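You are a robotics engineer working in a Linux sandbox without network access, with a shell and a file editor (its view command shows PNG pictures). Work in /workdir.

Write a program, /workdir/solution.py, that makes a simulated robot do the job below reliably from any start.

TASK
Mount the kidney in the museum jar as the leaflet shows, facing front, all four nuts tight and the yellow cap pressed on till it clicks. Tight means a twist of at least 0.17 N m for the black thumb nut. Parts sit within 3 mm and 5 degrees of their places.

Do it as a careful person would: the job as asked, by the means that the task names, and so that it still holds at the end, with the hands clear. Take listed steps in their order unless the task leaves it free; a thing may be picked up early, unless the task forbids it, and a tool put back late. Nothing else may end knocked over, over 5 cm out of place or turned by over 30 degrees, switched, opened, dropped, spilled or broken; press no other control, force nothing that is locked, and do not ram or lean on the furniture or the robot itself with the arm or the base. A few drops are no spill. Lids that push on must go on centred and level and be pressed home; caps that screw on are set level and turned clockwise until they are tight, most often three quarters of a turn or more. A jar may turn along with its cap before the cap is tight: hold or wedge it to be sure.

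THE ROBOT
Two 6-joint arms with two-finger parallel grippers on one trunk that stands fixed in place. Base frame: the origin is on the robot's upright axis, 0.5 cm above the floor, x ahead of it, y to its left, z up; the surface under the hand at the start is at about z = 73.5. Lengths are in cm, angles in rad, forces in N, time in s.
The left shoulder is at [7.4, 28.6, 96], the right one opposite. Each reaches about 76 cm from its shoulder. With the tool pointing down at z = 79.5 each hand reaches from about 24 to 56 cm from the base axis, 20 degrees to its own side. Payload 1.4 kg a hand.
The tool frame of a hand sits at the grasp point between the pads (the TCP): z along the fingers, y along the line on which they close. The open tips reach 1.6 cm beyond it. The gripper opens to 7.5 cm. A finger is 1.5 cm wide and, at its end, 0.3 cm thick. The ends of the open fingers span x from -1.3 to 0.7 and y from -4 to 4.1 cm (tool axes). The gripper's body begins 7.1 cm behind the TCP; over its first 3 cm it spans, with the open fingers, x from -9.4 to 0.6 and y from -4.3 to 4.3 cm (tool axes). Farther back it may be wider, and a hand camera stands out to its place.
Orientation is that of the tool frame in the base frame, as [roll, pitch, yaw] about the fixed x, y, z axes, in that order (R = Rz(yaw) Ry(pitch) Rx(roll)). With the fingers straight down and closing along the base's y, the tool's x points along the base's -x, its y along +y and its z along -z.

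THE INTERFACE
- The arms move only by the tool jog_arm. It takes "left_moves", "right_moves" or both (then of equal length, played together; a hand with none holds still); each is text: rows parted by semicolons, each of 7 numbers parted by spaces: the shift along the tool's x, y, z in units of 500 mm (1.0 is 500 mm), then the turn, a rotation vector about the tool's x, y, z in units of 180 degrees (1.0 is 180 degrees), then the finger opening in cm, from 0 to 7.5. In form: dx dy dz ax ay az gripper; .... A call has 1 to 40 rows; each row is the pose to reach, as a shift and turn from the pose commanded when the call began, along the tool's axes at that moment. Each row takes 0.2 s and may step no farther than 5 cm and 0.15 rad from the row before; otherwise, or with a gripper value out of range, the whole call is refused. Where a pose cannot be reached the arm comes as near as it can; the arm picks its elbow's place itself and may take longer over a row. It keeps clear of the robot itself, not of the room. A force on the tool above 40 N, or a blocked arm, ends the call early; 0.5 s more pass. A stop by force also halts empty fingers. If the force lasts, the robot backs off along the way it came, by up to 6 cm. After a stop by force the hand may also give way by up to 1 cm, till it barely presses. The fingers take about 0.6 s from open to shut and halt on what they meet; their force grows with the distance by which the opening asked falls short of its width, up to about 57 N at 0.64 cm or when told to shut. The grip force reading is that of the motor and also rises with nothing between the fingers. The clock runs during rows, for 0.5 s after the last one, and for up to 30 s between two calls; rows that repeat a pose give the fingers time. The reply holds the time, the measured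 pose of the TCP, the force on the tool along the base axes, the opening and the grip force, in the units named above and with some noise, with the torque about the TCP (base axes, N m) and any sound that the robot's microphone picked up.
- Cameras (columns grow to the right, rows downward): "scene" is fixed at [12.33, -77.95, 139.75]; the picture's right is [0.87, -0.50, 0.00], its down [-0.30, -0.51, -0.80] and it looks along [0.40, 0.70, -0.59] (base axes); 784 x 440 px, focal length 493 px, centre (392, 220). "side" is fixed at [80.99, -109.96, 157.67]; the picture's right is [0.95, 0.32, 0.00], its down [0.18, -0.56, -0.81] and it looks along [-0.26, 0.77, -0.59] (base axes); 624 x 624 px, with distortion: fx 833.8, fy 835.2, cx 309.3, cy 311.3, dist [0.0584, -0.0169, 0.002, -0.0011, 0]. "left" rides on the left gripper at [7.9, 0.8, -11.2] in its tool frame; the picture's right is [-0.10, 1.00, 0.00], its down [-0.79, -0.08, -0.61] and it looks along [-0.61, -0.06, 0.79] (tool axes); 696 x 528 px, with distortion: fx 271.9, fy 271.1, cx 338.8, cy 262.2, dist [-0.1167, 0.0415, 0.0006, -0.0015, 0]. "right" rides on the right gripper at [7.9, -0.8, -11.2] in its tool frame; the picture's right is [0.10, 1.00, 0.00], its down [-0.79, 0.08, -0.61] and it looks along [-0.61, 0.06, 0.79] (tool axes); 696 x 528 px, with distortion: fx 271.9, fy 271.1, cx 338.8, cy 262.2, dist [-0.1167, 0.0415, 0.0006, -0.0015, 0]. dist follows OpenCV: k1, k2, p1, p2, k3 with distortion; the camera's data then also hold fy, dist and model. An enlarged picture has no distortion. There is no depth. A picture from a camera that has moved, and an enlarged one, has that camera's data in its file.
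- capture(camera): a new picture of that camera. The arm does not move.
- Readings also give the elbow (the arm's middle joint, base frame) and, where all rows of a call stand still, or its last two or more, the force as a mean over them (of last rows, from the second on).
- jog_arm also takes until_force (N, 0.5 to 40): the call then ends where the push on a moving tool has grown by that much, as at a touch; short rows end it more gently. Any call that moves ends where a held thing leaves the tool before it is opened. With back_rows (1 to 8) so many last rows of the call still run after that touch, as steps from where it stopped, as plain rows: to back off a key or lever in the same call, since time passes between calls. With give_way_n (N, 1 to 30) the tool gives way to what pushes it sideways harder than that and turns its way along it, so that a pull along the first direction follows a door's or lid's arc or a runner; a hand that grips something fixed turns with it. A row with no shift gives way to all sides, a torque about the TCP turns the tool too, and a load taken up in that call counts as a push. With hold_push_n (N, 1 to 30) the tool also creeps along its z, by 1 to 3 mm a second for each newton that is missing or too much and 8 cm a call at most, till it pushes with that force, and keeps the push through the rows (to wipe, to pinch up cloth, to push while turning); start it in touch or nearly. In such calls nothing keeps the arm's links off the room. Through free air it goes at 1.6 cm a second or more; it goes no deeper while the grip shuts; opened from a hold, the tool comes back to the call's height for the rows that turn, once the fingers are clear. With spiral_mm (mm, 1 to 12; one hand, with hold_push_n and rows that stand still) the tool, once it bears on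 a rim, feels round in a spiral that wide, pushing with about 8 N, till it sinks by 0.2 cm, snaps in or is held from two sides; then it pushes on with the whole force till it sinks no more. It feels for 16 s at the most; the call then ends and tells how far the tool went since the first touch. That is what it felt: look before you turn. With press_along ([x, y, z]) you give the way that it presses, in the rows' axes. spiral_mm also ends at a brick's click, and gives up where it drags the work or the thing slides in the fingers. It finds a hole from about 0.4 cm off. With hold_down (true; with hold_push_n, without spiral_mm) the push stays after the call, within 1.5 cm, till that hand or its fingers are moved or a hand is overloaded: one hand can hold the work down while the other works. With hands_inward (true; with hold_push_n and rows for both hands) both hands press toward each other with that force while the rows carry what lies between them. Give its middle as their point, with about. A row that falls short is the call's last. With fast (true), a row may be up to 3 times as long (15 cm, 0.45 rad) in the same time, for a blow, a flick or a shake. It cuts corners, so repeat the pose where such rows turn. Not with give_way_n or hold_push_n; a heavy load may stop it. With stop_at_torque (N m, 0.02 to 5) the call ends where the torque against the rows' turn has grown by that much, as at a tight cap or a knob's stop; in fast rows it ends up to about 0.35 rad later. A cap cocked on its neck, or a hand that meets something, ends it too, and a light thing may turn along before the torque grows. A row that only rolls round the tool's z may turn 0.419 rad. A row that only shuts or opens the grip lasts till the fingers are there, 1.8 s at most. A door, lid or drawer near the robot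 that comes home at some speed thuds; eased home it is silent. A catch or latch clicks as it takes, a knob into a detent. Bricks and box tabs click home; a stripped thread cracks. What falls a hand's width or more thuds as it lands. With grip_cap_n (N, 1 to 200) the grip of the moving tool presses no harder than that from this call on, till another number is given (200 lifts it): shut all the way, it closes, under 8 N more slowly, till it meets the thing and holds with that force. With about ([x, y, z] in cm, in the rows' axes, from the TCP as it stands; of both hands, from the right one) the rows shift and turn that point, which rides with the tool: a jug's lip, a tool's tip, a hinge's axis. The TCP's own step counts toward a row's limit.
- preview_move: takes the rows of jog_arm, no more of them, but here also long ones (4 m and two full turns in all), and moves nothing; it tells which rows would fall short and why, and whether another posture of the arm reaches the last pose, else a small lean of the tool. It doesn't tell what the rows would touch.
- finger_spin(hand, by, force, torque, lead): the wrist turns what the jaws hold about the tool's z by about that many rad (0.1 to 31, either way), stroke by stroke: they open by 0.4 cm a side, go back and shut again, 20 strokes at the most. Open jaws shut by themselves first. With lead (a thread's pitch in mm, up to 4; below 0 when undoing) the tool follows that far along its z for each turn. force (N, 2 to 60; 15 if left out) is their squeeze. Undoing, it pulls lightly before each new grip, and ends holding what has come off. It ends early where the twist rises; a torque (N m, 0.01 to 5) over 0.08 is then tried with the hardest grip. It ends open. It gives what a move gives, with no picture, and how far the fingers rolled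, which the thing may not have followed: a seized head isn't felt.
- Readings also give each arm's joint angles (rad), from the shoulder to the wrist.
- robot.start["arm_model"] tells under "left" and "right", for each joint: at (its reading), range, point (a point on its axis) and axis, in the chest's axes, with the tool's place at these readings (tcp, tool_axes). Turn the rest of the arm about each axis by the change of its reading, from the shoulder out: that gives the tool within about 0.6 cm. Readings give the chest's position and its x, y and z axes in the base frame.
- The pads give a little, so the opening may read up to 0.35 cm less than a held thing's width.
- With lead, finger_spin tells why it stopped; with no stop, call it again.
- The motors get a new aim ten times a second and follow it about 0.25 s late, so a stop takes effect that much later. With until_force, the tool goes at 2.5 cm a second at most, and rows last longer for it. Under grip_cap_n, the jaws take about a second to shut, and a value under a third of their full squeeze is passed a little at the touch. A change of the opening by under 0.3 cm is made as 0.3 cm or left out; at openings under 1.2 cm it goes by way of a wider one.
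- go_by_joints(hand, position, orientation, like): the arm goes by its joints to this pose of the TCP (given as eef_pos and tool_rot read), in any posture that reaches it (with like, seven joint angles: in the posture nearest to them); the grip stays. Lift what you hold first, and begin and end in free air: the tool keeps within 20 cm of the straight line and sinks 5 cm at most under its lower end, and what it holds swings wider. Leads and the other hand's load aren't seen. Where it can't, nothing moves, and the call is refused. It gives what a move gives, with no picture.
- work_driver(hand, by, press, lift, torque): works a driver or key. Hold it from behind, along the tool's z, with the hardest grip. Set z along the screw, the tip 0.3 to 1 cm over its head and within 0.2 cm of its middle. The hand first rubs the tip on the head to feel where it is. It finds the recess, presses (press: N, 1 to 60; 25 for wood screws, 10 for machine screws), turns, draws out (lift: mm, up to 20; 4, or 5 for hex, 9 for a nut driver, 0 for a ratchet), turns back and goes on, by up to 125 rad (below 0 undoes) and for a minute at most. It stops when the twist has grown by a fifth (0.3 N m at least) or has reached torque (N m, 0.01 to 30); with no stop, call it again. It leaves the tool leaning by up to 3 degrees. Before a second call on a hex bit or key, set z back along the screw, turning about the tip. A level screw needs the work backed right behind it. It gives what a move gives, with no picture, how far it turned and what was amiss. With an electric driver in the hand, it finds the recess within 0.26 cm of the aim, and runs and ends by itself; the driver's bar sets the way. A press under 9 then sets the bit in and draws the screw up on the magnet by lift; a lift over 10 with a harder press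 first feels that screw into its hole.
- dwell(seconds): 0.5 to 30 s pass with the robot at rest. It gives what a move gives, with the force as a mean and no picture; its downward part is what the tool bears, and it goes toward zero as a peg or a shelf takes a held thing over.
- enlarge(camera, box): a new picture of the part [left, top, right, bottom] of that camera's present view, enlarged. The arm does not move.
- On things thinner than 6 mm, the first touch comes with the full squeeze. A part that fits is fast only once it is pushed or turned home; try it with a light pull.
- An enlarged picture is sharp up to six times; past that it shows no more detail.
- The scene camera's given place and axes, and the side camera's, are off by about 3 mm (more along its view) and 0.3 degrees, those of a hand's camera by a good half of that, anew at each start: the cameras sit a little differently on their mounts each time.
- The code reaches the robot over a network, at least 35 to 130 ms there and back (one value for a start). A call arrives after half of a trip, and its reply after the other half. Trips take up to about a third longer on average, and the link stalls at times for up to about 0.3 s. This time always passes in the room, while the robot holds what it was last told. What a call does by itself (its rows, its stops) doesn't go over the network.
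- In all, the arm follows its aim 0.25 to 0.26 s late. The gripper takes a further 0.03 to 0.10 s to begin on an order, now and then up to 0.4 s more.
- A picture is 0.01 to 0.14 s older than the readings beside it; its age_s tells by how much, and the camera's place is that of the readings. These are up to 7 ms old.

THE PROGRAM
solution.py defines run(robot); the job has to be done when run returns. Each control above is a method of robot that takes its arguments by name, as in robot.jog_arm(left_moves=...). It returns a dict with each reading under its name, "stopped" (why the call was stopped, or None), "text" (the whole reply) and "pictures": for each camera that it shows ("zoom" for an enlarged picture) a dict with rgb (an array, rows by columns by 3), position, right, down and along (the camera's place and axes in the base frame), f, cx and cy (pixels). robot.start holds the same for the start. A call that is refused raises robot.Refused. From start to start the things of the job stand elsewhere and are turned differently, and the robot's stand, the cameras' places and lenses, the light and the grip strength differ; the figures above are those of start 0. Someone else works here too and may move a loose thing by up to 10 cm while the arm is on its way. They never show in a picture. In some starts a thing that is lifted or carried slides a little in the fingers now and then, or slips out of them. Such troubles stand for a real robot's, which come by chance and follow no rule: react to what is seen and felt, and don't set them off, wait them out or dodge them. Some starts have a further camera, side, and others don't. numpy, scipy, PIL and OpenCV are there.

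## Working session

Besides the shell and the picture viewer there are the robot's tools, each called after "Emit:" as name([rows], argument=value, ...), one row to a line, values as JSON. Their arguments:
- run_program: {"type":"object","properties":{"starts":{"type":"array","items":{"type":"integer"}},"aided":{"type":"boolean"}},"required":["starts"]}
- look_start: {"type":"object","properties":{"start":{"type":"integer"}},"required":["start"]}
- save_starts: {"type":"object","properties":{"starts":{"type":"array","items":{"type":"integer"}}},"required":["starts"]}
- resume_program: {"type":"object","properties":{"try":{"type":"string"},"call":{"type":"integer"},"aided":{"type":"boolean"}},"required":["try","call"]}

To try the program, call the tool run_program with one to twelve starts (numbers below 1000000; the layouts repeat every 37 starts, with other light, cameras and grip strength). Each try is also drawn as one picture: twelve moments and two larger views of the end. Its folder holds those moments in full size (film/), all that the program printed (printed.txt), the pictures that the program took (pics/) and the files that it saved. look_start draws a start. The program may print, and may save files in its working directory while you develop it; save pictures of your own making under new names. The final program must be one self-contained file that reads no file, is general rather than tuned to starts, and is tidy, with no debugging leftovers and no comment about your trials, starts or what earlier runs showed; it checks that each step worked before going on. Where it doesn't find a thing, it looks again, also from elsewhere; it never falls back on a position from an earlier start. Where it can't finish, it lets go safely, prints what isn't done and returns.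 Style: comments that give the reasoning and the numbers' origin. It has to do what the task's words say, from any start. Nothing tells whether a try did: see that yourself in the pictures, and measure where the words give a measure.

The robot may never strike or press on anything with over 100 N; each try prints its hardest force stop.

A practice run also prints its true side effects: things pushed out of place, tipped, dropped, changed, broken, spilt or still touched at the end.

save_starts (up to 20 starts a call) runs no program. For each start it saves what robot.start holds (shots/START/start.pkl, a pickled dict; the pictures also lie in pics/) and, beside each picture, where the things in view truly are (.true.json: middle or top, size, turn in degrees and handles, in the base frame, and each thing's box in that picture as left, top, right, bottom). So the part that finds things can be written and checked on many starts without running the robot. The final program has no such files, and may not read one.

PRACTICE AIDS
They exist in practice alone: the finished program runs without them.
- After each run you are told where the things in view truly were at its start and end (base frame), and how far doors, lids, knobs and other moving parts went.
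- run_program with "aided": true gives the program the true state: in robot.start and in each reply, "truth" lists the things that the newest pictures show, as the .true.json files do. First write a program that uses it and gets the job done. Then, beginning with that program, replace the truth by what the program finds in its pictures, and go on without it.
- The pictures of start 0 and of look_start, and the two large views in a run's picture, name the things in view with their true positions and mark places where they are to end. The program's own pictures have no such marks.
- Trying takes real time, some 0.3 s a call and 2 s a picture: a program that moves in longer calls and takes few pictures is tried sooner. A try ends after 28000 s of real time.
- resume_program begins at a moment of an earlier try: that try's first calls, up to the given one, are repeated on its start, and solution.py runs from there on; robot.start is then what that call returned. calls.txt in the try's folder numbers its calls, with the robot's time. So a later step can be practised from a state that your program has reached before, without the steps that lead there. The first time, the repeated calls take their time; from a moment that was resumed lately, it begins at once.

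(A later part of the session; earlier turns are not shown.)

```bash
cd /workdir && cat p/6_hands.py
```

```text
# ---------------------------------------------------------------------------
# Handling: taking a thing, bringing it over its seat, and lowering it.
# ---------------------------------------------------------------------------

@dataclass
class Fitting:
    """How a part goes onto the jar. Heights count from its seat."""
    things: list           # any of these will do
    grips: np.ndarray      # tool poses on the part
    width: float           # of the part between the fingers
    force: float
    seats: np.ndarray      # the part's poses on the jar, all equally good
    keys: np.ndarray       # points of the part that have to meet their places
    entry: float           # the height at which it can first catch on something
    free: float            # the height at which it is let go
    rest: float = 0.0      # the height at which it then lies
    spots: tuple = ()      # where it can be pushed down if it sticks


ANY_TURN = turn("z", np.arange(0, 360, 12) * DEG)


def round_grips(height, short=0.0, step=4):
    """Grips on an upright round thing from every side, with the pads so far short of its axis."""
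    heading, lean = grid(np.arange(-180, 180, 1.5 * step) * DEG, np.arange(20, 61, step) * DEG).T
    return turn("z", heading) @ shift(-short, 0, height) @ leaning(0, lean)


def merit_of(grips, ease):
    """Ease is worth having up to 3; beyond that, the more upright and the nearer the middle the better."""
    return np.where(ease > 0.1, ease.clip(None, 3) - np.arccos(-grips[:, 2, 2]) - 0.15 * norm(grips[:, :2, 3]), -np.inf)


class Handler(Bench):
    EASY = 0.7         # the ease that leaves room for the corrections of a fine move
    SPARE = 1.8        # how much wider than a thing the fingers open
    RISE = 3.5         # the height from which they come down on it; the holder's slots are 2.6 deep

    def __init__(self, robot):
        super().__init__(robot)
        self.landings = []     # where the held part came from and where it goes, each as (parent, pose)

    def comfort(self, arm, poses, opening=None, ignoring=(), spare=0.0):
        """For each pose its ease, cut down where the arm has little clearance beyond `spare`."""
        q, ease = arm.solve(poses)
        reached = ease > 0
        if reached.any():
            room = self.room(arm, q[reached], opening, (*ignoring, self.table, self.other(arm)), load=False)
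            ease[reached] = np.minimum(ease[reached], 4 * (room - spare))
        return ease

    def from_above(self, arm, thing, poses, ease):
        """The ease of poses at a thing, cut down where the arm has less than 4 cm of room to come down to them."""
        ease, fair = np.minimum(ease, arm.solve(shift(z=self.RISE) @ poses)[1]), ease > 0
        if fair.any():
            above = arm.solve(shift(z=[[self.RISE], [2 * self.RISE]]) @ poses[fair])[0]
            room = self.room(arm, above, 4.0, [thing, self.table, self.other(arm)], load=False).min(0)
            ease[fair] = np.minimum(ease[fair], 1.6 * np.sqrt(room.clip(0.5, None) - 0.5))
        return ease

    def eyes(self, arm):
        return [arm.camera, self.other(arm).camera, self.scene]

    def ease_at_jar(self, arm, fitting, jar, holder):
        """For each grip, its ease in fitting the part with the jar and the holder at these poses.
        One of the two may be an array of poses."""
        heights = np.array([fitting.free, fitting.entry + 1.5])
        tools = shift(z=heights)[:, None, None] @ fitting.seats[:, None] @ fitting.grips
        ease = arm.solve(jar[..., None, None, None, :, :] @ tools)[1].min(-3)
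        if fitting.things == [self.plate]:      # the camera hangs low under the hand, and the other sheet still stands there
            on_mount = (inv(holder @ self.mount.value) @ jar)[..., None, None, :, :] @ tools[0]
            clear = box_distance(apply(on_mount, CAMERA_BALLS[:, :3]), self.mount.shape.boxes) - CAMERA_BALLS[:, 3]
            ease = np.minimum(ease, clear.min(-1) - 0.3)
        return ease.max(-2)

    def ease_of_taking(self, arm, thing, fitting):
        poses = thing.pose @ fitting.grips
        return self.from_above(arm, thing, poses, self.comfort(arm, poses, fitting.width + self.SPARE, [thing], 0.1))

    def best_grip(self, fitting):
        """The ease, arm, thing and grip that serve best both to take the part and to fit it."""
        options = []
        for arm in self.arms:
            at_jar = self.ease_at_jar(arm, fitting, self.jar.pose, self.holder.pose)
            for thing in fitting.things:
                ease = np.minimum(at_jar, self.ease_of_taking(arm, thing, fitting))
                merit = merit_of(fitting.grips, ease)
                options.append((merit.max(), ease[merit.argmax()], arm, thing, fitting.grips[merit.argmax()]))
        return max(options, key=lambda option: option[0])[1:]

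    def pinch(self, arm, thing, width, force):
        """Shut the fingers on a thing. Their pads give, so the opening reads a little under its width."""
        arm.fingers(0, force)
        if not max(width - 0.45, 0.08) < arm.width < width + 0.35:
            raise Trouble(f"the fingers shut to {arm.width:.2f} cm on the {thing.name}")

    def fetch(self, fitting):
        """Come down on a part from above, looking on the way, shut the fingers on it and lift it."""
        ease, arm, thing, grip = self.best_grip(fitting)
        log('grip', arm.side, ease, short(grip))
        if ease <= 0.1:
            raise Trouble(f"neither hand can bring the {thing.name} to the jar")
        arm.fingers(fitting.width + self.SPARE)
        self.travel(arm, shift(z=self.RISE) @ thing.pose @ grip, [thing.pose @ grip])
        for height in self.RISE, 0.4:
            arm.settle(shift(z=height) @ thing.pose @ grip, within=0.12)
            self.confirm(self.group(thing)[:1], [arm.camera])
        arm.settle(thing.pose @ grip)
        T = inv(arm.pose) @ thing.pose
        self.pinch(arm, thing, fitting.width, fitting.force)
        log('shut', arm.width)
        self.landings = [(thing.parent, thing.value)]
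        thing.put(arm.tool, T, self.slip(thing))
        arm.held = thing
        arm.glide(shift(z=self.RISE) @ arm.pose, 1.0)
        return arm

    def slip(self, thing):
        """How far a thing may shift and turn in the fingers unnoticed. A sheet stays flat between them."""
        if thing in (self.plate, self.mount):
            return np.array([0.2, 0.06, 0.2, 0.012, 0.04, 0.01])
        return np.array([0.2, 0.2, 0.2, 0.04, 0.04, 0 if thing.round else 0.04])

    def offset(self, thing, seat):
        """How far a thing is shifted and turned from its seat on the jar."""
        return gap(self.jar.pose @ seat, thing.pose)

    def over(self, arm, seat, height):
        """The tool pose that holds the thing at a height over its seat."""
        return self.jar.pose @ shift(z=height) @ seat @ inv(arm.held.value)

    def inspect(self, arm, thing, seat, fitting):
        """Look at a part and at the top of the jar round its seat."""
        around = np.vstack([apply(self.jar.pose @ seat @ shift(*d), fitting.keys)
                            for d in grid(both(1.5), both(1.5), fitting.entry + np.array([-2.5, 0.5]))])
        self.confirm([thing, self.jar], self.eyes(arm), np.vstack([around, apply(thing.pose, thing.shape.points)]))
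        log('inspect', self.offset(thing, seat) * [1, 1, 1, 57, 57, 57], 'doubt %.3f' % self.belief.doubt(thing, self.jar, fitting.keys))

    def align(self, arm, seat, fitting, height, within):
        """By sight, bring the key points of the held part to a height straight over their places."""
        thing, keys = arm.held, fitting.keys
        for _ in range(4):
            arm.settle(self.over(arm, seat, height), apply(thing.value, keys), within)
            thing.loosen(self.slip(thing) / 4)
            self.inspect(arm, thing, seat, fitting)
            miss = apply(inv(self.jar.pose @ seat) @ thing.pose, keys) - keys
            if norm(miss[:, :2]).max() < 2 * within and abs(miss[:, 2] - height).max() < 0.25:
                return

    def lower(self, arm, seat, fitting):
        """Lower the held part by steps, and tell whether it came all the way. The arm is soft, so a part
        that catches merely stays behind; it is then rubbed lightly toward its place till it sinks."""
        thing, height = arm.held, fitting.entry
        while height > fitting.free - 0.2:
            height = max(height - (0.35 if height > fitting.entry - 1.3 else 1.2), fitting.free - 0.2)
            arm.kick(self.over(arm, seat, height))
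            log('lower %.2f' % height, self.offset(thing, seat) * [1, 1, 1, 57, 57, 57])
            for rubs in range(6):
                x, y, z = self.offset(thing, seat)[:3]
                if z < max(height, fitting.free) + 0.3:
                    break
                if rubs == 5:      # when nearly down, it is the fingertips that have met the jar: the part drops the rest
                    return z < min(fitting.free + 1, fitting.entry - 1.3)
                arm.kick(self.over(arm, seat @ shift(-0.6 * x, -0.6 * y), z), [0, 0, -0.7 - 0.15 * rubs])
                log('  rub', self.offset(thing, seat) * [1, 1, 1, 57, 57, 57])
        return True

    def place(self, arm, fitting):
        """Put the held part on its seat and let go. The arm trembles by about a millimetre as it
        moves, which is as much as the parts allow: one that catches is lifted and tried again."""
        thing = arm.held
        ease = np.min([self.comfort(arm, self.over(arm, fitting.seats, fitting.entry + 1.5)),
                       self.comfort(arm, self.over(arm, fitting.seats, fitting.free), spare=-0.6)], 0)
        seat = fitting.seats[ease.argmax()]
        self.landings[1:] = [(self.jar, shift(z=fitting.rest) @ seat)]
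        later = [self.over(arm, seat, height) for height in (fitting.entry, fitting.free)]
        self.travel(arm, self.over(arm, seat, fitting.entry + 1.5), later)
        mouth = apply(self.jar.pose @ shift(z=fitting.entry) @ seat, fitting.keys)
        self.watch(self.other(arm), np.vstack([mouth + d for d in grid(both(0.8), both(0.8), [0.3])]),
                   mouth.mean(0) - arm.camera.pose[:3, 3], later, (15 if thing.round else 30) * DEG)
        self.align(arm, seat, fitting, fitting.entry + 1.0, 0.15)
        for _ in range(8):
            self.align(arm, seat, fitting, fitting.entry + 0.3, 0.08)
            arm.settle(self.over(arm, seat, fitting.entry + 0.3), apply(thing.value, fitting.keys), 0.07)
            if self.lower(arm, seat, fitting):
                break
            arm.glide(self.over(arm, seat, fitting.entry + 0.4))
            thing.loosen(self.slip(thing))
        else:
            raise Trouble(f"the {thing.name} won't go down")
        arm.fingers(fitting.width + 0.65)
        thing.put(*self.landings[1], [0.05, 0.05, 0.3, 0.02, 0.02, 0 if thing.round else 0.01])
        arm.held = None
        self.withdraw(arm)
        self.inspect(arm, thing, seat, fitting)

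    def point_at(self, thing, spot, grips, opening, force):
        """Bring a hand just over a spot on a thing, in one of some poses round it, such that it can press
        down there with a force. Returns the arm, and the pose at which it touches."""
        def at_spot():
            return shift(*apply(thing.pose, [spot])[0])

        poses, options = at_spot() @ grips, []
        for arm in self.arms:
            q = arm.solve(poses)[0]
            told = q + [arm.wind_up(posture, [0, 0, -force]) for posture in q]
            ease = np.min([self.comfort(arm, shift(z=1.5) @ poses, opening, spare=0.5), arm.solve(arm.pose_at(told))[1],
                           self.comfort(arm, poses, opening, self.things)], 0)
            merit = merit_of(grips, self.from_above(arm, thing, poses, ease))
            options.append((merit.max(), arm, grips[merit.argmax()]))
        merit, arm, grip = max(options, key=lambda option: option[0])
        if merit == -np.inf:
            raise Trouble(f"neither hand can press on the {thing.name}")
        arm.fingers(opening, 20)
        self.travel(arm, shift(z=1.5) @ at_spot() @ grip)
        for cameras in self.eyes(arm), [arm.camera]:
            self.confirm([thing], cameras)
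            arm.settle(shift(z=0.4) @ at_spot() @ grip, [inv(grip)[:3, 3]])
        return arm, at_spot() @ grip

    def press(self, thing, fitting, spot, most):
        """Press down on a spot of a part, harder and harder till it snaps home or the force is at
        its most, then see where it sits. Tells whether it snapped."""
        arm, tool = self.point_at(thing, spot, round_grips(PAD_HEIGHT - 0.15), 0, most)
        self.heard, force, snapped = "", 0, False
        while force < most and not snapped and norm((tool - arm.pose)[:2, 3]) < 0.8:
            force += 2
            arm.kick(tool, [0, 0, -force])
            snapped = bool(re.search("snap|click", self.heard))
            log('press', force, (arm.pose - tool)[:3, 3], arm.force)
        self.withdraw(arm)
        thing.loosen(self.slip(thing))
        self.inspect(arm, thing, fitting.seats[0], fitting)
        return snapped

    def withdraw(self, arm):
        """Lift a hand out from among the things: straight up if it can, else drawing back as well."""
        back = unit((arm.shoulder.pose - arm.pose)[:2, 3])
        poses = np.array([shift(*back * b, up) @ arm.pose for up in (self.RISE, 2) for b in (0, 0.7, -0.7, 2, -2)])
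        arm.back_off(poses[arm.solve(poses)[1].clip(None, 0.1).argmax()])
```

```bash
cd /workdir && cat p/8_job.py p/9_dev.py
```

```text
# ---------------------------------------------------------------------------
# The job.
# ---------------------------------------------------------------------------

class Job(Slider):
    NUT_GRIP = 1.1         # the pads' height on a nut: the fingertips then clear the lid by 3 mm
    NUT_OPENING = 3.6
    # A nut is tight from 0.17 N m. Friction and noise add up to 0.08 to the reading; the jar turns along at 0.6.
    TIGHT, AMPLY_TIGHT = 0.27, 0.33

    def __init__(self, robot):
        super().__init__(robot)
        self.snapped = False

    # -- How each part is held and where it goes ------------------------------

    def sheet_fitting(self, sheet):
        """By the top edge, where the hand keeps clear of the kidney and of the jar's studs. There is no
        room to open the fingers inside the jar, so the sheet slides the last bit down its groove alone."""
        x, heading, lean = grid((-4.3, -3.3, -1.5, 1.5, 3.3, 4.3), (0, np.pi), np.arange(30, 88, 3) * DEG).T
        grips, hand = shift(x, 0, SHEET_HEIGHT - 0.45) @ leaning(heading, lean), hand_balls(1.1)
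        seat, free = shift(0, REAR_GROOVE if sheet is self.plate else FRONT_GROOVE, JAR_FLOOR), 2.0
        tools = shift(z=free) @ seat @ grips
        room = np.minimum(box_distance(apply(tools, hand[:, :3]), self.jar.shape.boxes),
                          box_distance(apply(grips, hand[:, :3]), sheet.shape.boxes)) - hand[:, 3]
        room = np.c_[room, hand_shape(1.1).distance(apply(inv(tools), self.jar.shape.points)) + 0.1]
        return Fitting([sheet], grips[room.min(1) > 0.1], 0.45, 50, seat[None], grid(both(5.1), [0], [0]),
                       FLANGE_TOP - JAR_FLOOR, free, spots=((-2, 0, SHEET_HEIGHT), (2, 0, SHEET_HEIGHT)))

    def gasket_fitting(self):
        """Across the middle of a long side. On its rest the fingertips can reach past it."""
        y, heading, lean = grid(both(4.05), [0, np.pi], np.arange(15, 56, 2.5) * DEG).T
        z = max(GASKET_THICKNESS, PAD_HEIGHT - (self.gasket.pose - self.table.pose)[2, 3])
        return Fitting([self.gasket], shift(0, y, z) @ leaning(heading, lean), 2.5, 15,
                       shift(z=FLANGE_TOP) @ turn("z", [0, np.pi]), np.c_[STUDS, np.zeros(4)], STUD_TOP - FLANGE_TOP, 0.3,
                       spots=tuple(grid(both(4.3), both(4.05), [GASKET_THICKNESS])))

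    def lid_fitting(self):
        """By the neck; where that is hard to get at, by its top and with the very fingertips."""
        z = FLANGE_TOP + GASKET_THICKNESS
        fitting = Fitting([self.lid], round_grips(1.9), 2.0, 45,
                          shift(z=z) @ turn("z", [0, np.pi]), np.c_[STUDS, np.zeros(4)], STUD_TOP - z, 0)
        return fitting if self.best_grip(fitting)[0] > self.EASY else replace(fitting, grips=round_grips(2.3, 0.3, 2))

    def nut_fitting(self, stud):
        loose = [nut for nut in self.nuts if nut.placed and nut.parent is not self.jar]
        return Fitting(loose, round_grips(1.0), NUT_WIDTH, 30, shift(*stud, LID_TOP) @ ANY_TURN, np.zeros((1, 3)),
                       STUD_TOP - LID_TOP, THREAD_START, THREAD_START)

    def cap_fitting(self):
        seat = shift(*self.lid.value[:2, 3], LID_TOP - LID_THICKNESS + NECK_TOP - CAP_DEPTH)
        return Fitting([self.cap], round_grips(1.0), 2.7, 15, seat @ ANY_TURN, np.zeros((1, 3)),
                       CAP_DEPTH, 0.3, CAP_SNAP)

    # -- Making the work reachable ---------------------------------------------

    def nearer_arm(self, thing):
        return min(self.arms, key=lambda arm: norm((arm.shoulder.pose - thing.pose)[:3, 3]))

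    def turn_jar_for_sheets(self):
        """Turn the jar so that the sheets go in with ease. Those out of reach yet can be had in any grip, by turning the holder."""
        tasks = []
        for sheet in self.family(self.holder)[1:]:
            fitting = self.sheet_fitting(sheet)
            ease, arm, _, _ = self.best_grip(fitting)
            if ease > self.EASY:
                tasks.append((arm, replace(fitting, grips=fitting.grips[self.ease_of_taking(arm, sheet, fitting) > self.EASY])))
            else:
                tasks.append((self.nearer_arm(sheet), fitting))

        def ease_at(poses):
            return np.min([self.ease_at_jar(*task, poses, self.holder.pose).max(-1) for task in tasks], 0)
        if ease_at(self.jar.pose) < self.EASY:
            self.bring_in_reach(self.jar, ease_at, 0, 40)

    def turn_jar_for_closing(self):
        """Turn the jar so that gasket and lid go on with ease, and so that it isn't in the way of the hand
        that takes them. After that it can't be held by its flange any more: this is how it will end."""
        def ease_with(pose):
            now, self.jar.value = self.jar.value, inv(self.table.pose) @ pose
            ease = min(self.best_grip(fitting)[0] for fitting in (self.gasket_fitting(), self.lid_fitting()))
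            self.jar.value = now
            return max(ease, 0.0)
        if ease_with(self.jar.pose) < self.EASY or self.far(self.jar, self.jar.pose) > 0.8:
            self.bring_in_reach(self.jar, np.vectorize(ease_with, signature="(4,4)->()"), 0, 20)

    def turn_holder(self):
        """Turn the holder so that the nearer arm can take its sheets with grips that also do at the jar."""
        arm = self.nearer_arm(self.holder)
        fittings = [self.sheet_fitting(sheet) for sheet in self.family(self.holder)[1:]]

        def ease_of(fitting, poses):
            tools = shift(z=[[0], [self.RISE]]) @ fitting.things[0].value @ fitting.grips
            taking = arm.solve(poses[..., None, None, :, :] @ tools)[1].min(-2)
            return np.minimum(taking, self.ease_at_jar(arm, fitting, self.jar.pose, poses) + 0.5).max(-1)
        self.bring_in_reach(self.holder, lambda poses: np.min([ease_of(f, poses) for f in fittings], 0), 8, 84)

    def draw_lid(self, inward):
        """Where the lid's neck lies too far out, draw it 3 cm nearer. The fingertips would slide on its
        glass, so the hand is rolled a little and hooks the corner of one into the nearest hole."""
        holes = np.c_[STUDS, np.full(4, LID_THICKNESS)]
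        opening, corner = 3.0, (0.45, -1.62, 1.6)
        grips = round_grips(0) @ shift(*PAD) @ turn("z", 12 * DEG) @ inv(shift(*corner))
        arm, tool = self.point_at(self.lid, holes[np.argmax(apply(self.lid.pose, holes) @ inward)], grips, opening, 4)
        for way in np.arange(-0.3, 3.1, 0.3):
            arm.kick(shift(*way * inward) @ tool, np.clip(2 * way, 0, 2) * inward - [0, 0, 3])
            log('draw', way, (arm.pose - tool)[:3, 3], arm.force)
        self.lid.value = shift(*(arm.pose - tool)[:2, 3] / 2) @ self.lid.value
        self.lid.may_slide(1.2)
        self.withdraw(arm)
        self.confirm([self.lid], self.eyes(arm))

    # -- The steps. Each can be begun anew after a mishap. -----------------------

    def find_fingers(self):
        for arm in self.arms:
            arm.find_fingers()

    def find_all(self):
        """Find what stands on the table. Where someone else has moved a thing, that is its place from now on."""
        before = {thing: thing.pose for thing in self.homes if thing is not self.sliding}
        things = [self.gasket, self.holder, self.jar, self.lid, self.cap, *self.nuts]
        self.survey([thing for thing in things if thing.parent is self.table or not thing.placed])
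        for thing in self.holder, self.jar:
            if thing not in self.homes or thing in before and norm((thing.pose - before[thing])[:2, 3]) > 2.5:
                self.homes[thing] = thing.pose
        self.sliding = None

    def on_seat(self, fitting):
        """The part that is on that seat or over it, if any."""
        name, place = (fitting.things + self.nuts)[0].name, fitting.seats[0][:2, 3]
        return next((t for t in self.family(self.jar) if t.name == name and norm(t.value[:2, 3] - place) < 1.5), None)

    def sits(self, thing, fitting):
        """Parts have to be within 3 mm and 5 degrees of their places. A round one that is cocked stands high."""
        step = min((gap(seat, thing.value) for seat in fitting.seats), key=lambda step: abs(step[5]))
        return norm(step[:2]) < 0.25 and step[2] < fitting.rest + 0.15 and (thing.round or norm(step[3:]) < 4 * DEG)

    def fit(self, fitting):
        """Bring a part to its seat, unless one is there already, and check that it sits. One that
        doesn't is pushed down lightly, or taken and put on anew where it has no spot for that."""
        thing = self.on_seat(fitting)
        if not thing or not (self.sits(thing, fitting) or fitting.spots):
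            arm = next((arm for arm in self.arms if arm.held), None)
            arm = arm or self.fetch(replace(fitting, things=[thing]) if thing else fitting)
            thing = arm.held
            self.place(arm, fitting)
        elif not self.sits(thing, fitting):
            self.press(thing, fitting, max(fitting.spots, key=lambda spot: apply(thing.pose, [spot])[0, 2]), 4)
        if not self.sits(thing, fitting):
            raise Trouble(f"the {thing.name} doesn't sit right")
        return thing

    def fit_sheet(self, sheet):
        if not sheet.known:
            raise Trouble(f"the {sheet.name} has fallen, and can't be taken up lying flat")
        fitting = self.sheet_fitting(sheet)
        if sheet.parent is self.holder and self.best_grip(fitting)[0] < self.EASY:
            self.turn_jar_for_sheets()
            if self.best_grip(fitting)[0] < self.EASY:
                self.turn_holder()
        self.fit(fitting)
        sheet.tracked = False      # in its groove it can't move, and it shows badly through the glass

    def prepare_closing(self):
        arm, grips = self.nearer_arm(self.lid), self.lid_fitting().grips
        for _ in range(3):
            if self.comfort(arm, self.lid.pose @ grips, ignoring=self.things, spare=0.1).max() < 1.0:
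                self.draw_lid(np.r_[unit((arm.shoulder.pose - self.lid.pose)[:2, 3]), 0])
        if self.gasket.parent is not self.jar:
            self.turn_jar_for_closing()

    def fit_lid(self):
        if self.lid.parent is self.table:
            self.prepare_closing()      # someone may have moved it since
        self.fit(self.lid_fitting())

    def round_nut(self, nut, headings, lean):
        return shift(*nut.pose[:3, 3] + [0, 0, self.NUT_GRIP]) @ leaning(headings, lean)

    def plan_stroke(self, nut):
        """The wrists can't point straight down at the jar's top. A hand turns a nut by swinging round it,
        leaning; this finds the arm, lean and clockwise headings of the longest such stroke."""
        headings = np.arange(168, -169, -8) * DEG
        raised = shift(z=LID_TOP + THREAD_START - nut.value[2, 3])
        options = []
        for arm in self.arms:
            for lean in np.arange(20, 57, 4) * DEG:
                ease = self.comfort(arm, raised @ self.round_nut(nut, headings, lean), self.NUT_OPENING, [nut], THREAD_START)
                runs = np.split(headings, np.flatnonzero(np.r_[True, ease[1:] < 0.5]))
                options.append((arm, lean, max(runs, key=len)[1:]))
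        arm, lean, headings = max(options, key=lambda option: len(option[2]) - 4 * abs(option[1] - 35 * DEG))
        if len(headings) < 4:
            raise Trouble("neither hand can turn the nut")
        return arm, lean, headings

    def gap_under(self, nut, arm):
        """By sight, how far a nut still is from the lid."""
        around = apply(nut.pose, grid(both(3), both(3), (-1.5, 2)))
        self.confirm([nut], self.eyes(arm), around)
        log('gap %.3f' % (nut.value[2, 3] - LID_TOP))
        return nut.value[2, 3] - LID_TOP

    def swing_back(self, arm, postures):
        """Open the fingers and go back to the first of a stroke's postures."""
        arm.fingers(self.NUT_OPENING)
        arm.follow(postures[norm(postures - arm.q).argmin()::-1], 7)

    def run_down(self, nut, arm, lean, headings):
        """Turn a nut down to the lid with a grip so light that the fingers slip when it gets there."""
        force, idle = 14, 0
        per_stroke = PITCH * np.ptp(headings) / (2 * np.pi)
        left = self.gap_under(nut, arm)
        while left > 0.015:
            count = int(np.clip(left / per_stroke, 1, 6))
            nut.value = shift(z=-min(left, count * per_stroke) / 2) @ nut.value
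            nut.loosen([0.01, 0.01, count * per_stroke / 2, 0.01, 0.01, 0])
            for _ in range(count):
                poses = self.round_nut(nut, headings, lean)
                postures = arm.solve(poses)[0]
                arm.settle(poses[0], within=0.15, tries=3)
                self.pinch(arm, nut, NUT_WIDTH, force)
                with suppress(Slipped):
                    arm.follow(postures, 7)
                self.swing_back(arm, postures)
            before, left = left, self.gap_under(nut, arm)
            if before - left < 0.4 * count * per_stroke:
                if left < 0.04:
                    return
                force, idle = force + 8, idle + 1
                if idle == 4:
                    raise Trouble("the nut doesn't go down its thread")

    def twist(self, arm, postures):
        """Turn a gripped nut in small steps, and return the most twist that lasted for three of them. It
        shows in the torque reading and, at 9 N m a rad, in how far the soft wrist stays behind its command."""
        twists, most = [0, 0], 0
        with suppress(Slipped):
            for posture in postures[1:]:
                arm.play([posture + arm.trim] * 4)
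                twists.append(min(arm.torque[2], 9 * (jacobian(arm.q) @ (arm.q - posture))[5]))
                log('twist %.2f' % twists[-1], arm.torque[2], arm.width)
                most = max(most, np.mean(twists[-3:]))
                if most > self.AMPLY_TIGHT:
                    break
        return most

    def tighten(self, nut, arm, lean, headings):
        """With the hardest grip, turn on till the nut is tight, by a full turn at most."""
        for _ in range(int(2 * np.pi / np.ptp(headings)) + 1):
            poses, before = self.round_nut(nut, headings, lean), self.jar.pose
            postures = arm.solve(poses)[0]
            arm.settle(poses[0], within=0.12)
            self.pinch(arm, nut, NUT_WIDTH, 200)
            twist = self.twist(arm, postures)
            self.swing_back(arm, postures)
            self.jar.may_slide(0.15)
            nut.loosen([0, 0, 0.02, 0, 0, 0])
            left = self.gap_under(nut, arm)
            if twist > self.TIGHT:
                if left > 0.06:
                    raise Trouble("the nut jams above the lid")
                return
            if abs(gap(before, self.jar.pose)[5]) > 5 * DEG:
                raise Trouble("the jar turns along with the nut")
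        raise Trouble("the nut doesn't get tight")

    def fit_nut(self, stud):
        nut = self.fit(self.nut_fitting(stud))
        arm, lean, headings = self.plan_stroke(nut)
        log('stroke', arm.side, lean / DEG, headings[[0, -1]] / DEG)
        poses = self.round_nut(nut, headings, lean)
        arm.fingers(self.NUT_OPENING)
        self.travel(arm, shift(z=2) @ poses[len(poses) // 2], poses)
        self.gap_under(nut, arm)
        poses = self.round_nut(nut, headings[len(headings) // 2::-1], lean)
        arm.settle(shift(z=1.3) @ poses[0], within=0.15)
        arm.glide(poses[0])
        arm.follow(arm.solve(poses)[0])
        self.run_down(nut, arm, lean, headings)
        self.tighten(nut, arm, lean, headings)
        self.withdraw(arm)

    def fit_cap(self):
        fitting = self.cap_fitting()
        self.fit(fitting)
        self.snapped |= self.press(self.cap, fitting, (0, 0, CAP_HEIGHT), 32)      # push fits take up to about 25 N
        if self.offset(self.cap, fitting.seats[0])[2] > CAP_SNAP * (0.8 if self.snapped else 0.3):
            raise Trouble("the cap hasn't clicked home")

    def finish(self):
        for arm in self.arms:
            self.park(arm)

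    def steps(self):
        yield "finding the fingertips", self.find_fingers
        yield "finding the parts", self.find_all
        yield "the blue plate in the rear groove", lambda: self.fit_sheet(self.plate)
        yield "the kidney mount in the front groove", lambda: self.fit_sheet(self.mount)
        yield "putting the holder back", lambda: self.put_back(self.holder)
        yield "bringing gasket and lid within reach", self.prepare_closing
        yield "the gasket on the jar", lambda: self.fit(self.gasket_fitting())
        yield "the lid on the gasket", self.fit_lid
        for number, stud in enumerate(STUDS, 1):
            yield f"nut {number} on and tight", lambda stud=stud: self.fit_nut(stud)
        yield "the cap pressed on", self.fit_cap
        yield "clearing the hands", self.finish

    # -- Mishaps -----------------------------------------------------------------

    def trace(self, thing, arm):
        """Look whether a part that has slipped out lies on its seat or back where it came from."""
        last = thing.pose
        thing.placed = False
        for parent, T in self.landings:
            if norm((parent.pose @ T - last)[:2, 3]) < 2:
                saved = self.belief.save()
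                thing.put(parent, T, on_table(0.6, 0 if thing.round else 0.06) if parent is self.table else self.slip(thing))
                if found(self.look(self.eyes(arm), self.group(thing))[thing]):
                    return
                self.belief.restore(saved)

    def recover(self):
        """Get the hands out from among the things, and find out anew where everything is."""
        self.on_reply(self.robot.dwell(seconds=1.5))
        for arm in self.arms:
            thing = arm.held
            if thing and arm.width < 0.08:
                arm.held = None
                arm.fingers(4.5)
                self.trace(thing, arm)
            elif thing:
                thing.loosen(2 * self.slip(thing))
            elif arm.opening < arm.width - 0.1:
                arm.fingers(min(arm.width + 1.2, 7.5))
            for _ in range(4):
                if self.room(arm, arm.q, ignoring=[self.other(arm)]) < 1.5:
                    self.withdraw(arm)
        self.find_all()

    def attempt(self, step):
        """Do a step, beginning it anew after a mishap. Tells whether it got done."""
        for tries in range(5):
            try:
                if tries:
                    self.recover()
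                step()
                return True
            except (Trouble, self.robot.Refused) as trouble:
                print(f"Mishap: {trouble}")
        return False

    def set_down(self, arm):
        """Put a held part back where it came from, and let go."""
        if arm.held:
            parent, T = self.landings[0]
            tool = parent.pose @ T @ inv(arm.held.value)
            self.travel(arm, shift(z=self.RISE) @ tool)
            arm.settle(shift(z=self.RISE) @ tool)
            arm.glide(tool, 0.7)
            arm.held.put(parent, T, self.slip(arm.held))
            arm.held = None
        arm.fingers(min(arm.width + 1.2, 7.5))
        self.withdraw(arm)

    def give_up(self):
        for action in self.set_down, self.park:
            for arm in self.arms:
                try:
                    action(arm)
                except (Trouble, self.robot.Refused) as trouble:
                    print(f"Mishap: {trouble}")


def run(robot):
    job = Job(robot)
    steps = list(job.steps())
    for done, (_, step) in enumerate(steps):
        if not job.attempt(step):
            job.give_up()
            print("Not done: " + "; ".join(name for name, _ in steps[done:]))
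            return
    print("The kidney is mounted and the jar is closed.")


# ===== development harness (not part of the final program) =====
import resource, time, pickle, sys, traceback, json
np.set_printoptions(precision=2, suppress=True, linewidth=200)
DEV = dict(calls=0, pics=0, t0=time.time(), n=0, bench=None, truth={}, clock=0, save=True)
LOGF = open('log.txt', 'a')


def log(*a):
    print('[%d %.0fs]' % (DEV['calls'], time.time() - DEV['t0']), *a, file=LOGF, flush=True)


def short(T):
    e = Rotation.from_matrix(T[:3, :3]).as_euler('xyz') / DEG
    return '(%.2f %.2f %.2f | %.1f %.1f %.1f)' % (*T[:3, 3], *e)


class Spy:
    def __init__(s, robot, start=None):
        s.r = robot; s.start = start or robot.start; s.Refused = getattr(robot, 'Refused', None)

    def __getattr__(s, name):
        f = getattr(s.r, name)

        def g(**kw):
            DEV['calls'] += 1
            r = f(**kw)
            DEV['clock'] = r.get('clock', DEV['clock'])
            if 'left_width' in r: DEV['last'] = r
            if name in ('enlarge', 'capture'): DEV['pics'] += 1
            if r.get('truth'): DEV['truth'] = r['truth']
            extra = [l for l in r['text'].split('\n') if l and not l.startswith(('clock', 'left_', 'right_', 'chest', 'left joints allow', 'right joints allow'))]
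            if r['stopped'] or (extra and name not in ('enlarge', 'capture')): log('  <', name, r['stopped'], extra)
            return r
        return g


_observe = Belief.observe


def observe(self, views, things):
    before = {t: t.value for t in things}; t0 = time.time()
    if isinstance(things[0], Tool):
        fits = _observe(self, views, things); log('fingers', np.array(fits[things[0]]), views[0].camera.value[:3, 3]); return fits
    if DEV['save']:
        pickle.dump((state(DEV['bench']), [pack(v) for v in views], [self.frames.index(t) for t in things]), open('s%03d.pkl' % (DEV['n'] + 1), 'wb'))
    fits = _observe(self, views, things)
    t1 = time.time() - t0; DEV['n'] += 1; per = []
    for v in views:
        im = v.rgb[:, :, ::-1].copy(); s = []
        for t in things:
            o = Outline(v, t)
            if len(o.points) >= 12:
                o.search(10); m = o.matches(); s.append('%.2f' % (m @ o.weight / o.weight.sum()))
                for p, k in zip(o.pixels, m): cv2.circle(im, tuple(int(x * 8) for x in p), 7, (0, 255, 0) if k > .4 else (255, 0, 255), -1, cv2.LINE_AA, 3)
            else: s.append('-')
        per.append(v.camera.name[0] + ':' + '/'.join(s))
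        if DEV['save']: cv2.imwrite('o%03d_%s.jpg' % (DEV['n'], v.camera.name[0]), im, [cv2.IMWRITE_JPEG_QUALITY, 88])
    log('o%03d' % DEV['n'], '%.1fs' % t1, ' '.join(per), '; '.join('%s %s d%.2f' % (t.name[:6], short(t.value), norm(gap(before[t], t.value)[:3])) for t in things))
    return fits


Belief.observe = observe
_trouble = Trouble.__init__


def trouble_init(s, *a):
    Exception.__init__(s, *a); log('TROUBLE', *a)


Trouble.__init__ = trouble_init


def pack(v):
    return dict(cam=v.camera.name, f=v.f, cx=v.centre[0] + .5, cy=v.centre[1] + .5, jpg=cv2.imencode('.jpg', v.rgb[:, :, ::-1], [cv2.IMWRITE_JPEG_QUALITY, 96, cv2.IMWRITE_JPEG_SAMPLING_FACTOR, cv2.IMWRITE_JPEG_SAMPLING_FACTOR_444])[1])


_bench = Bench.__init__


def bench_init(s, robot):
    _bench(s, robot if isinstance(robot, Spy) else Spy(robot)); DEV['bench'] = s; DEV['last'] = robot.start


Bench.__init__ = bench_init
_guesses = guesses


def guesses(views, kind, table, centre):
    DEV['g'] = DEV.get('g', 0) + 1; t0 = time.time()
    if DEV['save']: pickle.dump((state(DEV['bench']), [pack(v) for v in views], kind), open('g%02d_%s.pkl' % (DEV['g'], kind), 'wb'))
    r = _guesses(views, kind, table, centre)
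    log('guess %.1fs' % (time.time() - t0), kind, ' '.join('%s(%.0f %.0f)' % (c.name[0], *p[:2]) for c, p, y in r[:7]))
    return r


def checkpoint(b, name):
    pickle.dump(state(b), open('cp_%s.pkl' % name, 'wb')); log('CHECKPOINT', name)


def state(b):
    F = b.belief.frames; ix = lambda f: None if f is None else F.index(f)
    st = dict(tracked=[t.tracked for t in b.things], calls=DEV['calls'], n=DEV['n'], cov=b.belief.covariance, frames=[(f.value, ix(f.parent), f.placed) for f in F],
              arms=[(a.told, a.trim, a.opening, ix(a.held), a.tool.slack) for a in b.arms],
              start={k: ({c: {**p, 'rgb': np.zeros(p['rgb'].shape[:2] + (0,))} for c, p in v.items()} if k == 'pictures' else v) for k, v in b.robot.start.items()},
              last={k: v for k, v in DEV['last'].items() if k != 'pictures'},
              homes={ix(t): T for t, T in getattr(b, 'homes', {}).items()})
    return st


def revive(robot, st):
    if isinstance(st, str): st = pickle.load(open(st, 'rb'))
    b = [c for c in (globals().get("Job"), globals().get("Handler"), Bench) if c][0](Spy(robot, st['start'])); F = b.belief.frames
    b.on_reply(st['last']); DEV['last'] = st['last']
    b.belief.covariance = st['cov']
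    for f, (v, p, k) in zip(F, st['frames']): f.value, f.parent, f.placed = v, None if p is None else F[p], k
    for a, (told, trim, o, h, q) in zip(b.arms, st['arms']): a.told, a.trim, a.opening, a.held, a.tool.slack = told, trim, o, None if h is None else F[h], q if np.ndim(q) == 0 else 0
    b.homes = {F[i]: T for i, T in st['homes'].items()}
    DEV['calls'], DEV['n'] = st['calls'], st['n']
    for t, k in zip(b.things, st.get('tracked', [])): t.tracked = k
    return b



_attempt = Job.attempt


def attempt(s, step):
    DEV['step'] = DEV.get('step', -1) + 1
    log('===== STEP', DEV['step'], list(s.steps())[DEV['step']][0], 'clock', DEV['clock'], 'MB', resource.getrusage(resource.RUSAGE_SELF).ru_maxrss // 1024)
    if DEV['step'] > 1: checkpoint(s, '%02d' % DEV['step'])
    return _attempt(s, step)


Job.attempt = attempt


def part(robot, first, last, cp=None):
    b = revive(robot, cp) if cp else Job(robot); DEV['step'] = first - 1
    for name, step in list(b.steps())[first:last + 1]:
        if not b.attempt(step): print('FAILED', name); break
    else: checkpoint(b, '%02d' % (last + 1))
    return b
```

```bash
cd /workdir && for s in 38 45 72 70 73 51; do echo == $s; grep -n -E "TROUBLE|  <|STEP" runs/043_start$s/log.txt | cut -c1-330 | tail -n 28 | grep -v -E "STEP [0-7] "; done
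```

```text
== 38
124:[300 364s] ===== STEP 8 nut 1 on and tight clock 326.3 MB 219
127:[302 369s]   < jog_arm None ["left hand out of reach, approached as far as the arm can: row 10 (row 10: the arm would meet the robot's body; short by 3.2 cm and 0.0 rad)"]
128:[305 371s]   < jog_arm None ["left hand out of reach, approached as far as the arm can: row 1 (row 1: the arm would meet the robot's body; short by 2.2 cm and 0.105 rad)"]
130:[314 377s]   < jog_arm None ["left hand out of reach, approached as far as the arm can: row 13 (row 13: the arm would meet the robot's body; short by 0.6 cm and 0.0 rad)"]
133:[328 386s]   < jog_arm None ["left hand out of reach, approached as far as the arm can: row 23 (row 23: the arm would meet the robot's body; short by 0.5 cm and 0.0 rad)"]
134:[337 391s] TROUBLE the fingers shut to 0.00 cm on the nut
135:[339 394s]   < jog_arm None ['left hand out of reach, approached as far as the arm can: row 14 (row 14: joint 4 at its end (1 is at the shoulder); short by 3.0 cm and 0.017 rad)']
146:[402 436s] TROUBLE the fingers shut to 0.00 cm on the nut
157:[468 482s] TROUBLE the fingers shut to 0.00 cm on the nut
168:[534 526s] TROUBLE the fingers shut to 0.00 cm on the nut
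179:[600 571s] TROUBLE the fingers shut to 0.00 cm on the nut
== 45
394:[735 705s]   < jog_arm None ['stops so far: 1, the hardest at 44 N']
395:[736 705s]   < jog_arm None ['stops so far: 1, the hardest at 44 N']
396:[737 706s]   < jog_arm None ['stops so far: 1, the hardest at 44 N']
397:[738 706s]   < jog_arm None ['stops so far: 1, the hardest at 44 N']
398:[739 707s]   < jog_arm None ['stops so far: 1, the hardest at 44 N']
399:[740 707s]   < jog_arm None ['stops so far: 1, the hardest at 44 N']
400:[741 707s]   < jog_arm None ['stops so far: 1, the hardest at 44 N']
401:[742 708s]   < jog_arm None ['stops so far: 1, the hardest at 44 N']
402:[743 708s]   < dwell None ['stops so far: 1, the hardest at 44 N']
404:[745 710s]   < jog_arm None ['stops so far: 1, the hardest at 44 N']
405:[746 711s]   < jog_arm None ['stops so far: 1, the hardest at 44 N']
406:[747 711s]   < jog_arm None ['stops so far: 1, the hardest at 44 N']
407:[748 711s]   < jog_arm None ['stops so far: 1, the hardest at 44 N']
408:[749 712s]   < jog_arm None ['stops so far: 1, the hardest at 44 N']
409:[750 712s]   < jog_arm None ['stops so far: 1, the hardest at 44 N']
410:[751 713s]   < jog_arm None ['stops so far: 1, the hardest at 44 N']
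411:[752 713s]   < jog_arm None ['stops so far: 1, the hardest at 44 N']
412:[753 713s]   < jog_arm None ['stops so far: 1, the hardest at 44 N']
413:[754 714s]   < jog_arm None ['stops so far: 1, the hardest at 44 N']
414:[754 714s] TROUBLE the fingers shut to 0.00 cm on the nut
415:[755 715s]   < jog_arm None ['stops so far: 1, the hardest at 44 N']
416:[756 716s]   < jog_arm None ['stops so far: 1, the hardest at 44 N']
417:[757 716s]   < jog_arm None ['stops so far: 1, the hardest at 44 N']
418:[758 717s]   < jog_arm None ['stops so far: 1, the hardest at 44 N']
419:[759 719s]   < jog_arm None ['stops so far: 1, the hardest at 44 N']
420:[760 720s]   < go_by_joints None ['stops so far: 1, the hardest at 44 N']
421:[761 720s]   < jog_arm None ['stops so far: 1, the hardest at 44 N']
422:[762 721s]   < go_by_joints None ['stops so far: 1, the hardest at 44 N']
== 72
152:[382 424s] ===== STEP 8 nut 1 on and tight clock 421.2 MB 219
191:[553 757s] ===== STEP 9 nut 2 on and tight clock 723.9 MB 219
228:[721 1158s] ===== STEP 10 nut 3 on and tight clock 1036.4 MB 219
250:[809 1396s]   < jog_arm stopped in row 2 (right hand): the held thing left the tool; the commanded pose is now the measured one ['stopped in row 2 (right hand): the held thing left the tool; the commanded pose is now the measured one']
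251:[809 1396s] TROUBLE the right arm stopped in row 2 (right hand): the held thing left the tool; the commanded pose is now the measured one
261:[852 1494s] TROUBLE I don't see the nut where it should be
271:[896 1608s] TROUBLE I don't see the nut where it should be
281:[940 1730s] TROUBLE I don't see the nut where it should be
291:[984 1856s] TROUBLE I don't see the nut where it should be
== 70
80:[211 239s] TROUBLE I don't see the blue plate where it should be
170:[465 486s] ===== STEP 8 nut 1 on and tight clock 499.6 MB 218
210:[621 798s] ===== STEP 9 nut 2 on and tight clock 777.7 MB 218
215:[632 809s] TROUBLE I don't see the nut where it should be
251:[805 1166s]   < jog_arm stopped in row 6 (right hand): the held thing left the tool; the commanded pose is now the measured one ['stopped in row 6 (right hand): the held thing left the tool; the commanded pose is now the measured one']
252:[805 1166s] TROUBLE the right arm stopped in row 6 (right hand): the held thing left the tool; the commanded pose is now the measured one
262:[828 1209s] ===== STEP 10 nut 3 on and tight clock 1105.6 MB 218
302:[1021 1714s] ===== STEP 11 nut 4 on and tight clock 1444.3 MB 218
307:[1036 1726s] TROUBLE I don't see the nut where it should be
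350:[1244 2197s] ===== STEP 12 the cap pressed on clock 1812.5 MB 218
379:[1344 2365s]   < jog_arm None ['heard: snap']
383:[1349 2384s] ===== STEP 13 clearing the hands clock 1971.8 MB 218
== 73
126:[302 344s]   < jog_arm stopped in row 6 (left hand): the held thing left the tool; the commanded pose is now the measured one ['stopped in row 6 (left hand): the held thing left the tool; the commanded pose is now the measured one']
127:[302 344s] TROUBLE the left arm stopped in row 6 (left hand): the held thing left the tool; the commanded pose is now the measured one
175:[457 504s] ===== STEP 8 nut 1 on and tight clock 517.2 MB 219
214:[633 817s] ===== STEP 9 nut 2 on and tight clock 837.0 MB 219
256:[800 1173s] ===== STEP 10 nut 3 on and tight clock 1123.7 MB 219
302:[997 1648s] ===== STEP 11 nut 4 on and tight clock 1457.7 MB 219
336:[1163 2017s] ===== STEP 12 the cap pressed on clock 1744.1 MB 219
365:[1244 2150s]   < jog_arm None ['heard: snap']
369:[1247 2157s] ===== STEP 13 clearing the hands clock 1872.3 MB 219
== 51
166:[428 495s] ===== STEP 8 nut 1 on and tight clock 464.5 MB 218
231:[628 892s] ===== STEP 9 nut 2 on and tight clock 802.7 MB 218
274:[788 1355s] ===== STEP 10 nut 3 on and tight clock 1109.4 MB 218
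328:[987 1854s] ===== STEP 11 nut 4 on and tight clock 1454.3 MB 218
371:[1143 2282s] ===== STEP 12 the cap pressed on clock 1761.2 MB 218
427:[1283 2553s]   < jog_arm None ['heard: snap']
431:[1288 2571s] ===== STEP 13 clearing the hands clock 1977.2 MB 218
```

```bash
cd /workdir && cat t5.py; cat p/7_slide.py | sed -n 1,162p
```

```text
def run(robot):
    b=Job(robot); rng=np.random.default_rng(0); out=[]
    for arm in b.arms: b.park(arm)
    arm=b.right
    # the left arm far out of the way
    b.left.follow(np.array([1.2,-0.2,0.3,0.8,0,0]))
    while len(out)<400:
        y,z,h,l=rng.uniform([-48,75,-100,10],[22,125,100,75])
        T=shift(np.arange(42,8,-1.0),y,z)@leaning(h*DEG,l*DEG)
        q,e=arm.solve(T); ok=np.flatnonzero(e>0.3)
        if len(ok)<6: continue
        ok=ok[:np.argmax(np.r_[np.diff(ok),2]>1)+1]; q=q[ok]
        if arm.balls(q[-1],7.5)[0][:-6,0].min()>17: continue
        steps=np.array([gap(forward(arm.told),T) for T in forward(q)])
        rows=np.c_[steps[:,:3]/50,steps[:,3:]/np.pi,np.full(len(q),4.0)]
        try: r=robot.preview_move(right_moves="; ".join(" ".join(f"{v:.6f}" for v in row) for row in rows))
        except robot.Refused as e: print(e); continue
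        out.append((q,r['text']))
        if len(out)<5: print(y,z,h,l,len(q),r['text'][:700])
    pickle.dump(out,open('prev.pkl','wb'))
# ---------------------------------------------------------------------------
# Sliding things on the table. The wrists bend too little to take the sheets
# from any side, so the holder, and at times the jar, is turned toward the arm
# first, and afterwards put back.
# ---------------------------------------------------------------------------

def slid(T, steps):
    """A pose on the table after steps of x, y and yaw."""
    x, y, yaw = np.moveaxis(steps, -1, 0)
    return shift(x, y) @ T @ turn("z", yaw)


def slide_between(A, B):
    return np.concatenate([(B - A)[..., :2, 3], wrap(yaw_of(B) - yaw_of(A))[..., None]], -1)


ARC = np.array([1, 1, 7])      # weighs such a step: a turn counts as its arc at the edge of the holder or jar


@dataclass
class Hold:
    grips: np.ndarray      # tool poses on the thing, at several leans
    width: float           # of the thing between the fingers
    approach: np.ndarray   # the shift from which they come
    drawback: float        # what it costs in merit, being less firm than others


class Slider(Handler):
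    def __init__(self, robot):
        super().__init__(robot)
        self.homes = {}        # where the things that get slid have to end
        self.sliding = None    # the one that is being slid just now

    def holds(self, thing):
        """The ways to hold a thing for sliding it."""
        if thing is self.jar:      # across the flange
            places = [(6.7, 0, 13.65, 0, 3.0, 0)]
        else:                      # across a front block; aslant, with the next block or without, the hand clears the kidney
            places = [(5, -3.4, 2.6, 0, 2.76, 0), (5, -2.41, 2.6, 49, 4.2, 0), (5.16, -3.4, 2.6, 25, 3.25, 0.8)]
        for x, y, z, slant, width, drawback in places:
            for side in -1, 1:
                way = shift(side * x, y, z) @ turn("z", (90 + side * slant) * DEG)
                approach = shift(z=2) if thing is self.jar else way @ shift(-2, 0, 1.2) @ inv(way)
                yield Hold(way @ leaning(0, np.arange(22, 62, 3) * DEG), width, approach, drawback)

    def space(self, thing, poses):
        """For each of some poses of a thing, its clearance from the other things."""
        points = apply(poses, thing.shape.points)
        return np.min([box_distance(apply(inv(t.pose), points), t.shape.boxes).min(-1)
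                       for t in self.things if t.known and thing not in t.chain()], 0)

    def plan_slide(self, thing, goals, merits, least):
        """The step to the best of some goals that a hand can slide a thing to with at least so much ease,
        with that arm and its hold."""
        steps, family, options = slide_between(thing.pose, goals), self.family(thing), []
        for hold in self.holds(thing):
            for arm in self.arms:
                at_first = np.min([self.comfort(arm, thing.pose @ T @ hold.grips, hold.width + 0.7, [thing])
                                   for T in (np.eye(4), hold.approach)], 0)
                usable = hold.grips[(at_first > 0.4) & (arm.solve(thing.pose @ hold.grips)[1] > least)]
                at_last = arm.solve(goals[:, None] @ usable)[1]
                options += [(merits[i] + 0.1 * min(ease.max(), at_first.max(), 3) - hold.drawback, steps[i], arm, hold,
                             usable[ease > least]) for i, ease in enumerate(at_last) if (ease > least).any()]
        for _, step, arm, hold, usable in sorted(options, key=lambda option: -option[0]):
            path, opening = slid(thing.pose, np.linspace(step, 0, 5)), hold.width + 0.7
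            space = self.space(thing, path)
            if space.min() < min(space[-1] - 0.01, 1.0):
                continue
            ease = self.comfort(arm, thing.pose @ usable, opening, [thing])
            for T in path[0] @ hold.approach, *path:
                left = ease > 0.4
                ease[left] = np.minimum(ease[left], self.comfort(arm, T @ usable[left], opening, family, 0.5))
            if ease.max() > 0.4:
                return step, arm, usable[ease.argmax()], hold.width, hold.approach
        return None

    def drag(self, arm, thing, width, step):
        """Shut the fingers on a thing and move it by a step. The soft arm has to be told ahead of where it is."""
        start, on_tool = thing.pose, inv(arm.pose) @ thing.pose
        length, told, riding = norm(step * ARC), 0, on_tool

        def gone(T):
            return (slide_between(start, T) * ARC) @ unit(step * ARC)

        self.pinch(arm, thing, width, 50 if thing is self.jar else 20)
        for second_go in False, True:
            if second_go:          # the grip yields by up to 10 degrees: see by how much, and make up for it
                thing.may_slide(0.7)
                self.look(self.eyes(arm)[::-1], self.family(thing))
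                riding = inv(arm.pose) @ thing.pose
            # A lead of 2.5 cm is more than twice what the jar takes: then the thing is up against something.
            while gone(thing.pose) < length - 0.2 and told < gone(arm.pose @ on_tool) + 2.5:
                stride = np.clip(length - gone(thing.pose), 0.25, 0.6)
                T = slid(start, step * (told + stride) / length) @ inv(on_tool)
                if arm.solve(T)[1] < 0.05:
                    break
                told += stride
                arm.kick(T)
                thing.value = slid(thing.value, slide_between(thing.pose, arm.pose @ riding))
                log('slide %.1f %.1f of %.1f' % (told, gone(thing.pose), length), short(inv(start) @ arm.pose @ on_tool), arm.width, arm.torque)

    def slide(self, thing, step, arm, grip, width, approach):
        """Go to a thing, slide it by a step, let go and see where it has got to."""
        way_in = arm.solve(arm.line(thing.pose @ grip, thing.pose @ approach @ grip))[0]
        arm.fingers(max(width + 1.5, width + 0.7, key=lambda opening: self.room(arm, way_in, opening).min()))
        self.travel(arm, thing.pose @ approach @ grip, slid(thing.pose, np.linspace(0, step, 3)) @ grip)
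        arm.settle(thing.pose @ approach @ grip, within=0.2)
        self.confirm([thing], [arm.camera])
        for share in 1, 0.5, 0:
            T = shift(*approach[:3, 3] * share) @ grip
            arm.glide(thing.pose @ T, 0.5)
            self.look([arm.camera], self.family(thing))
            arm.settle(thing.pose @ T, within=0.12, tries=4)
        self.sliding = thing
        self.drag(arm, thing, width, step)
        arm.back_off(arm.pose)
        arm.fingers(width + 0.6)
        arm.back_off(thing.pose @ approach @ inv(thing.pose) @ arm.pose)
        thing.may_slide(0.5)
        self.confirm([thing], self.eyes(arm))
        self.sliding = None

    def slide_to_best(self, thing, goals, merit):
        """Slide a thing till none of the goals has much more merit than where it stands."""
        merits = np.concatenate([merit(goals[i:i + 60]) for i in range(0, len(goals), 60)])      # in lots, to spare memory
        for _ in range(4):
            better = merits > merit(thing.pose) + 0.7
            choice = thing, goals[better], merits[better]
            plan = better.any() and (self.plan_slide(*choice, 1.5) or self.plan_slide(*choice, 0.5))
            log('plan', thing.name, merit(thing.pose), merits.max(), plan and (plan[0] * [1, 1, 57.3], plan[1].side, short(plan[2])))
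            if not plan:
                break
            self.slide(thing, *plan)

    def round_home(self, thing, distance, angle):
        """Poses within these limits of where a thing stood. The jar is only turned: held by
        its top, it would tip sooner than slide."""
        x, y, _ = slide_between(self.homes[thing], thing.pose)
        places = ([x], [y]) if thing is self.jar else [np.linspace(-distance, distance, 9)] * 2
        steps = grid(*places, np.arange(-angle, angle + 1, 4) * DEG)
        return slid(self.homes[thing], steps[(norm(steps[:, :2]) <= distance) | (thing is self.jar)])

    def bring_in_reach(self, thing, ease_at, distance, angle):
        """Move a thing, as little as will do and within these limits, to where the work on it is easy."""
        def merit(poses):
            ease, step = ease_at(poses), slide_between(self.homes[thing], poses)
            too_far = (abs(step[..., 2]) / DEG - angle).clip(0, None)
            return 2.5 * np.tanh(ease.clip(0, None) / 1.2) + ease.clip(None, 0) - 0.1 * norm(step * ARC) - 0.3 * too_far
        self.slide_to_best(thing, self.round_home(thing, distance, angle), merit)

    def far(self, thing, poses):
        """Things may end 5 cm and 30 degrees from where they stood: the share of that which poses take up."""
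        step = slide_between(self.homes[thing], poses)
        return np.maximum(norm(step[..., :2]) / 5, abs(step[..., 2]) / (30 * DEG))

    def put_back(self, thing):
        if self.far(thing, thing.pose) > 0.6:
            self.slide_to_best(thing, self.round_home(thing, 4, 24), lambda poses: -2 * self.far(thing, poses))
        if self.far(thing, thing.pose) > 0.92:
            raise Trouble(f"I can't get the {thing.name} back to its place")
```

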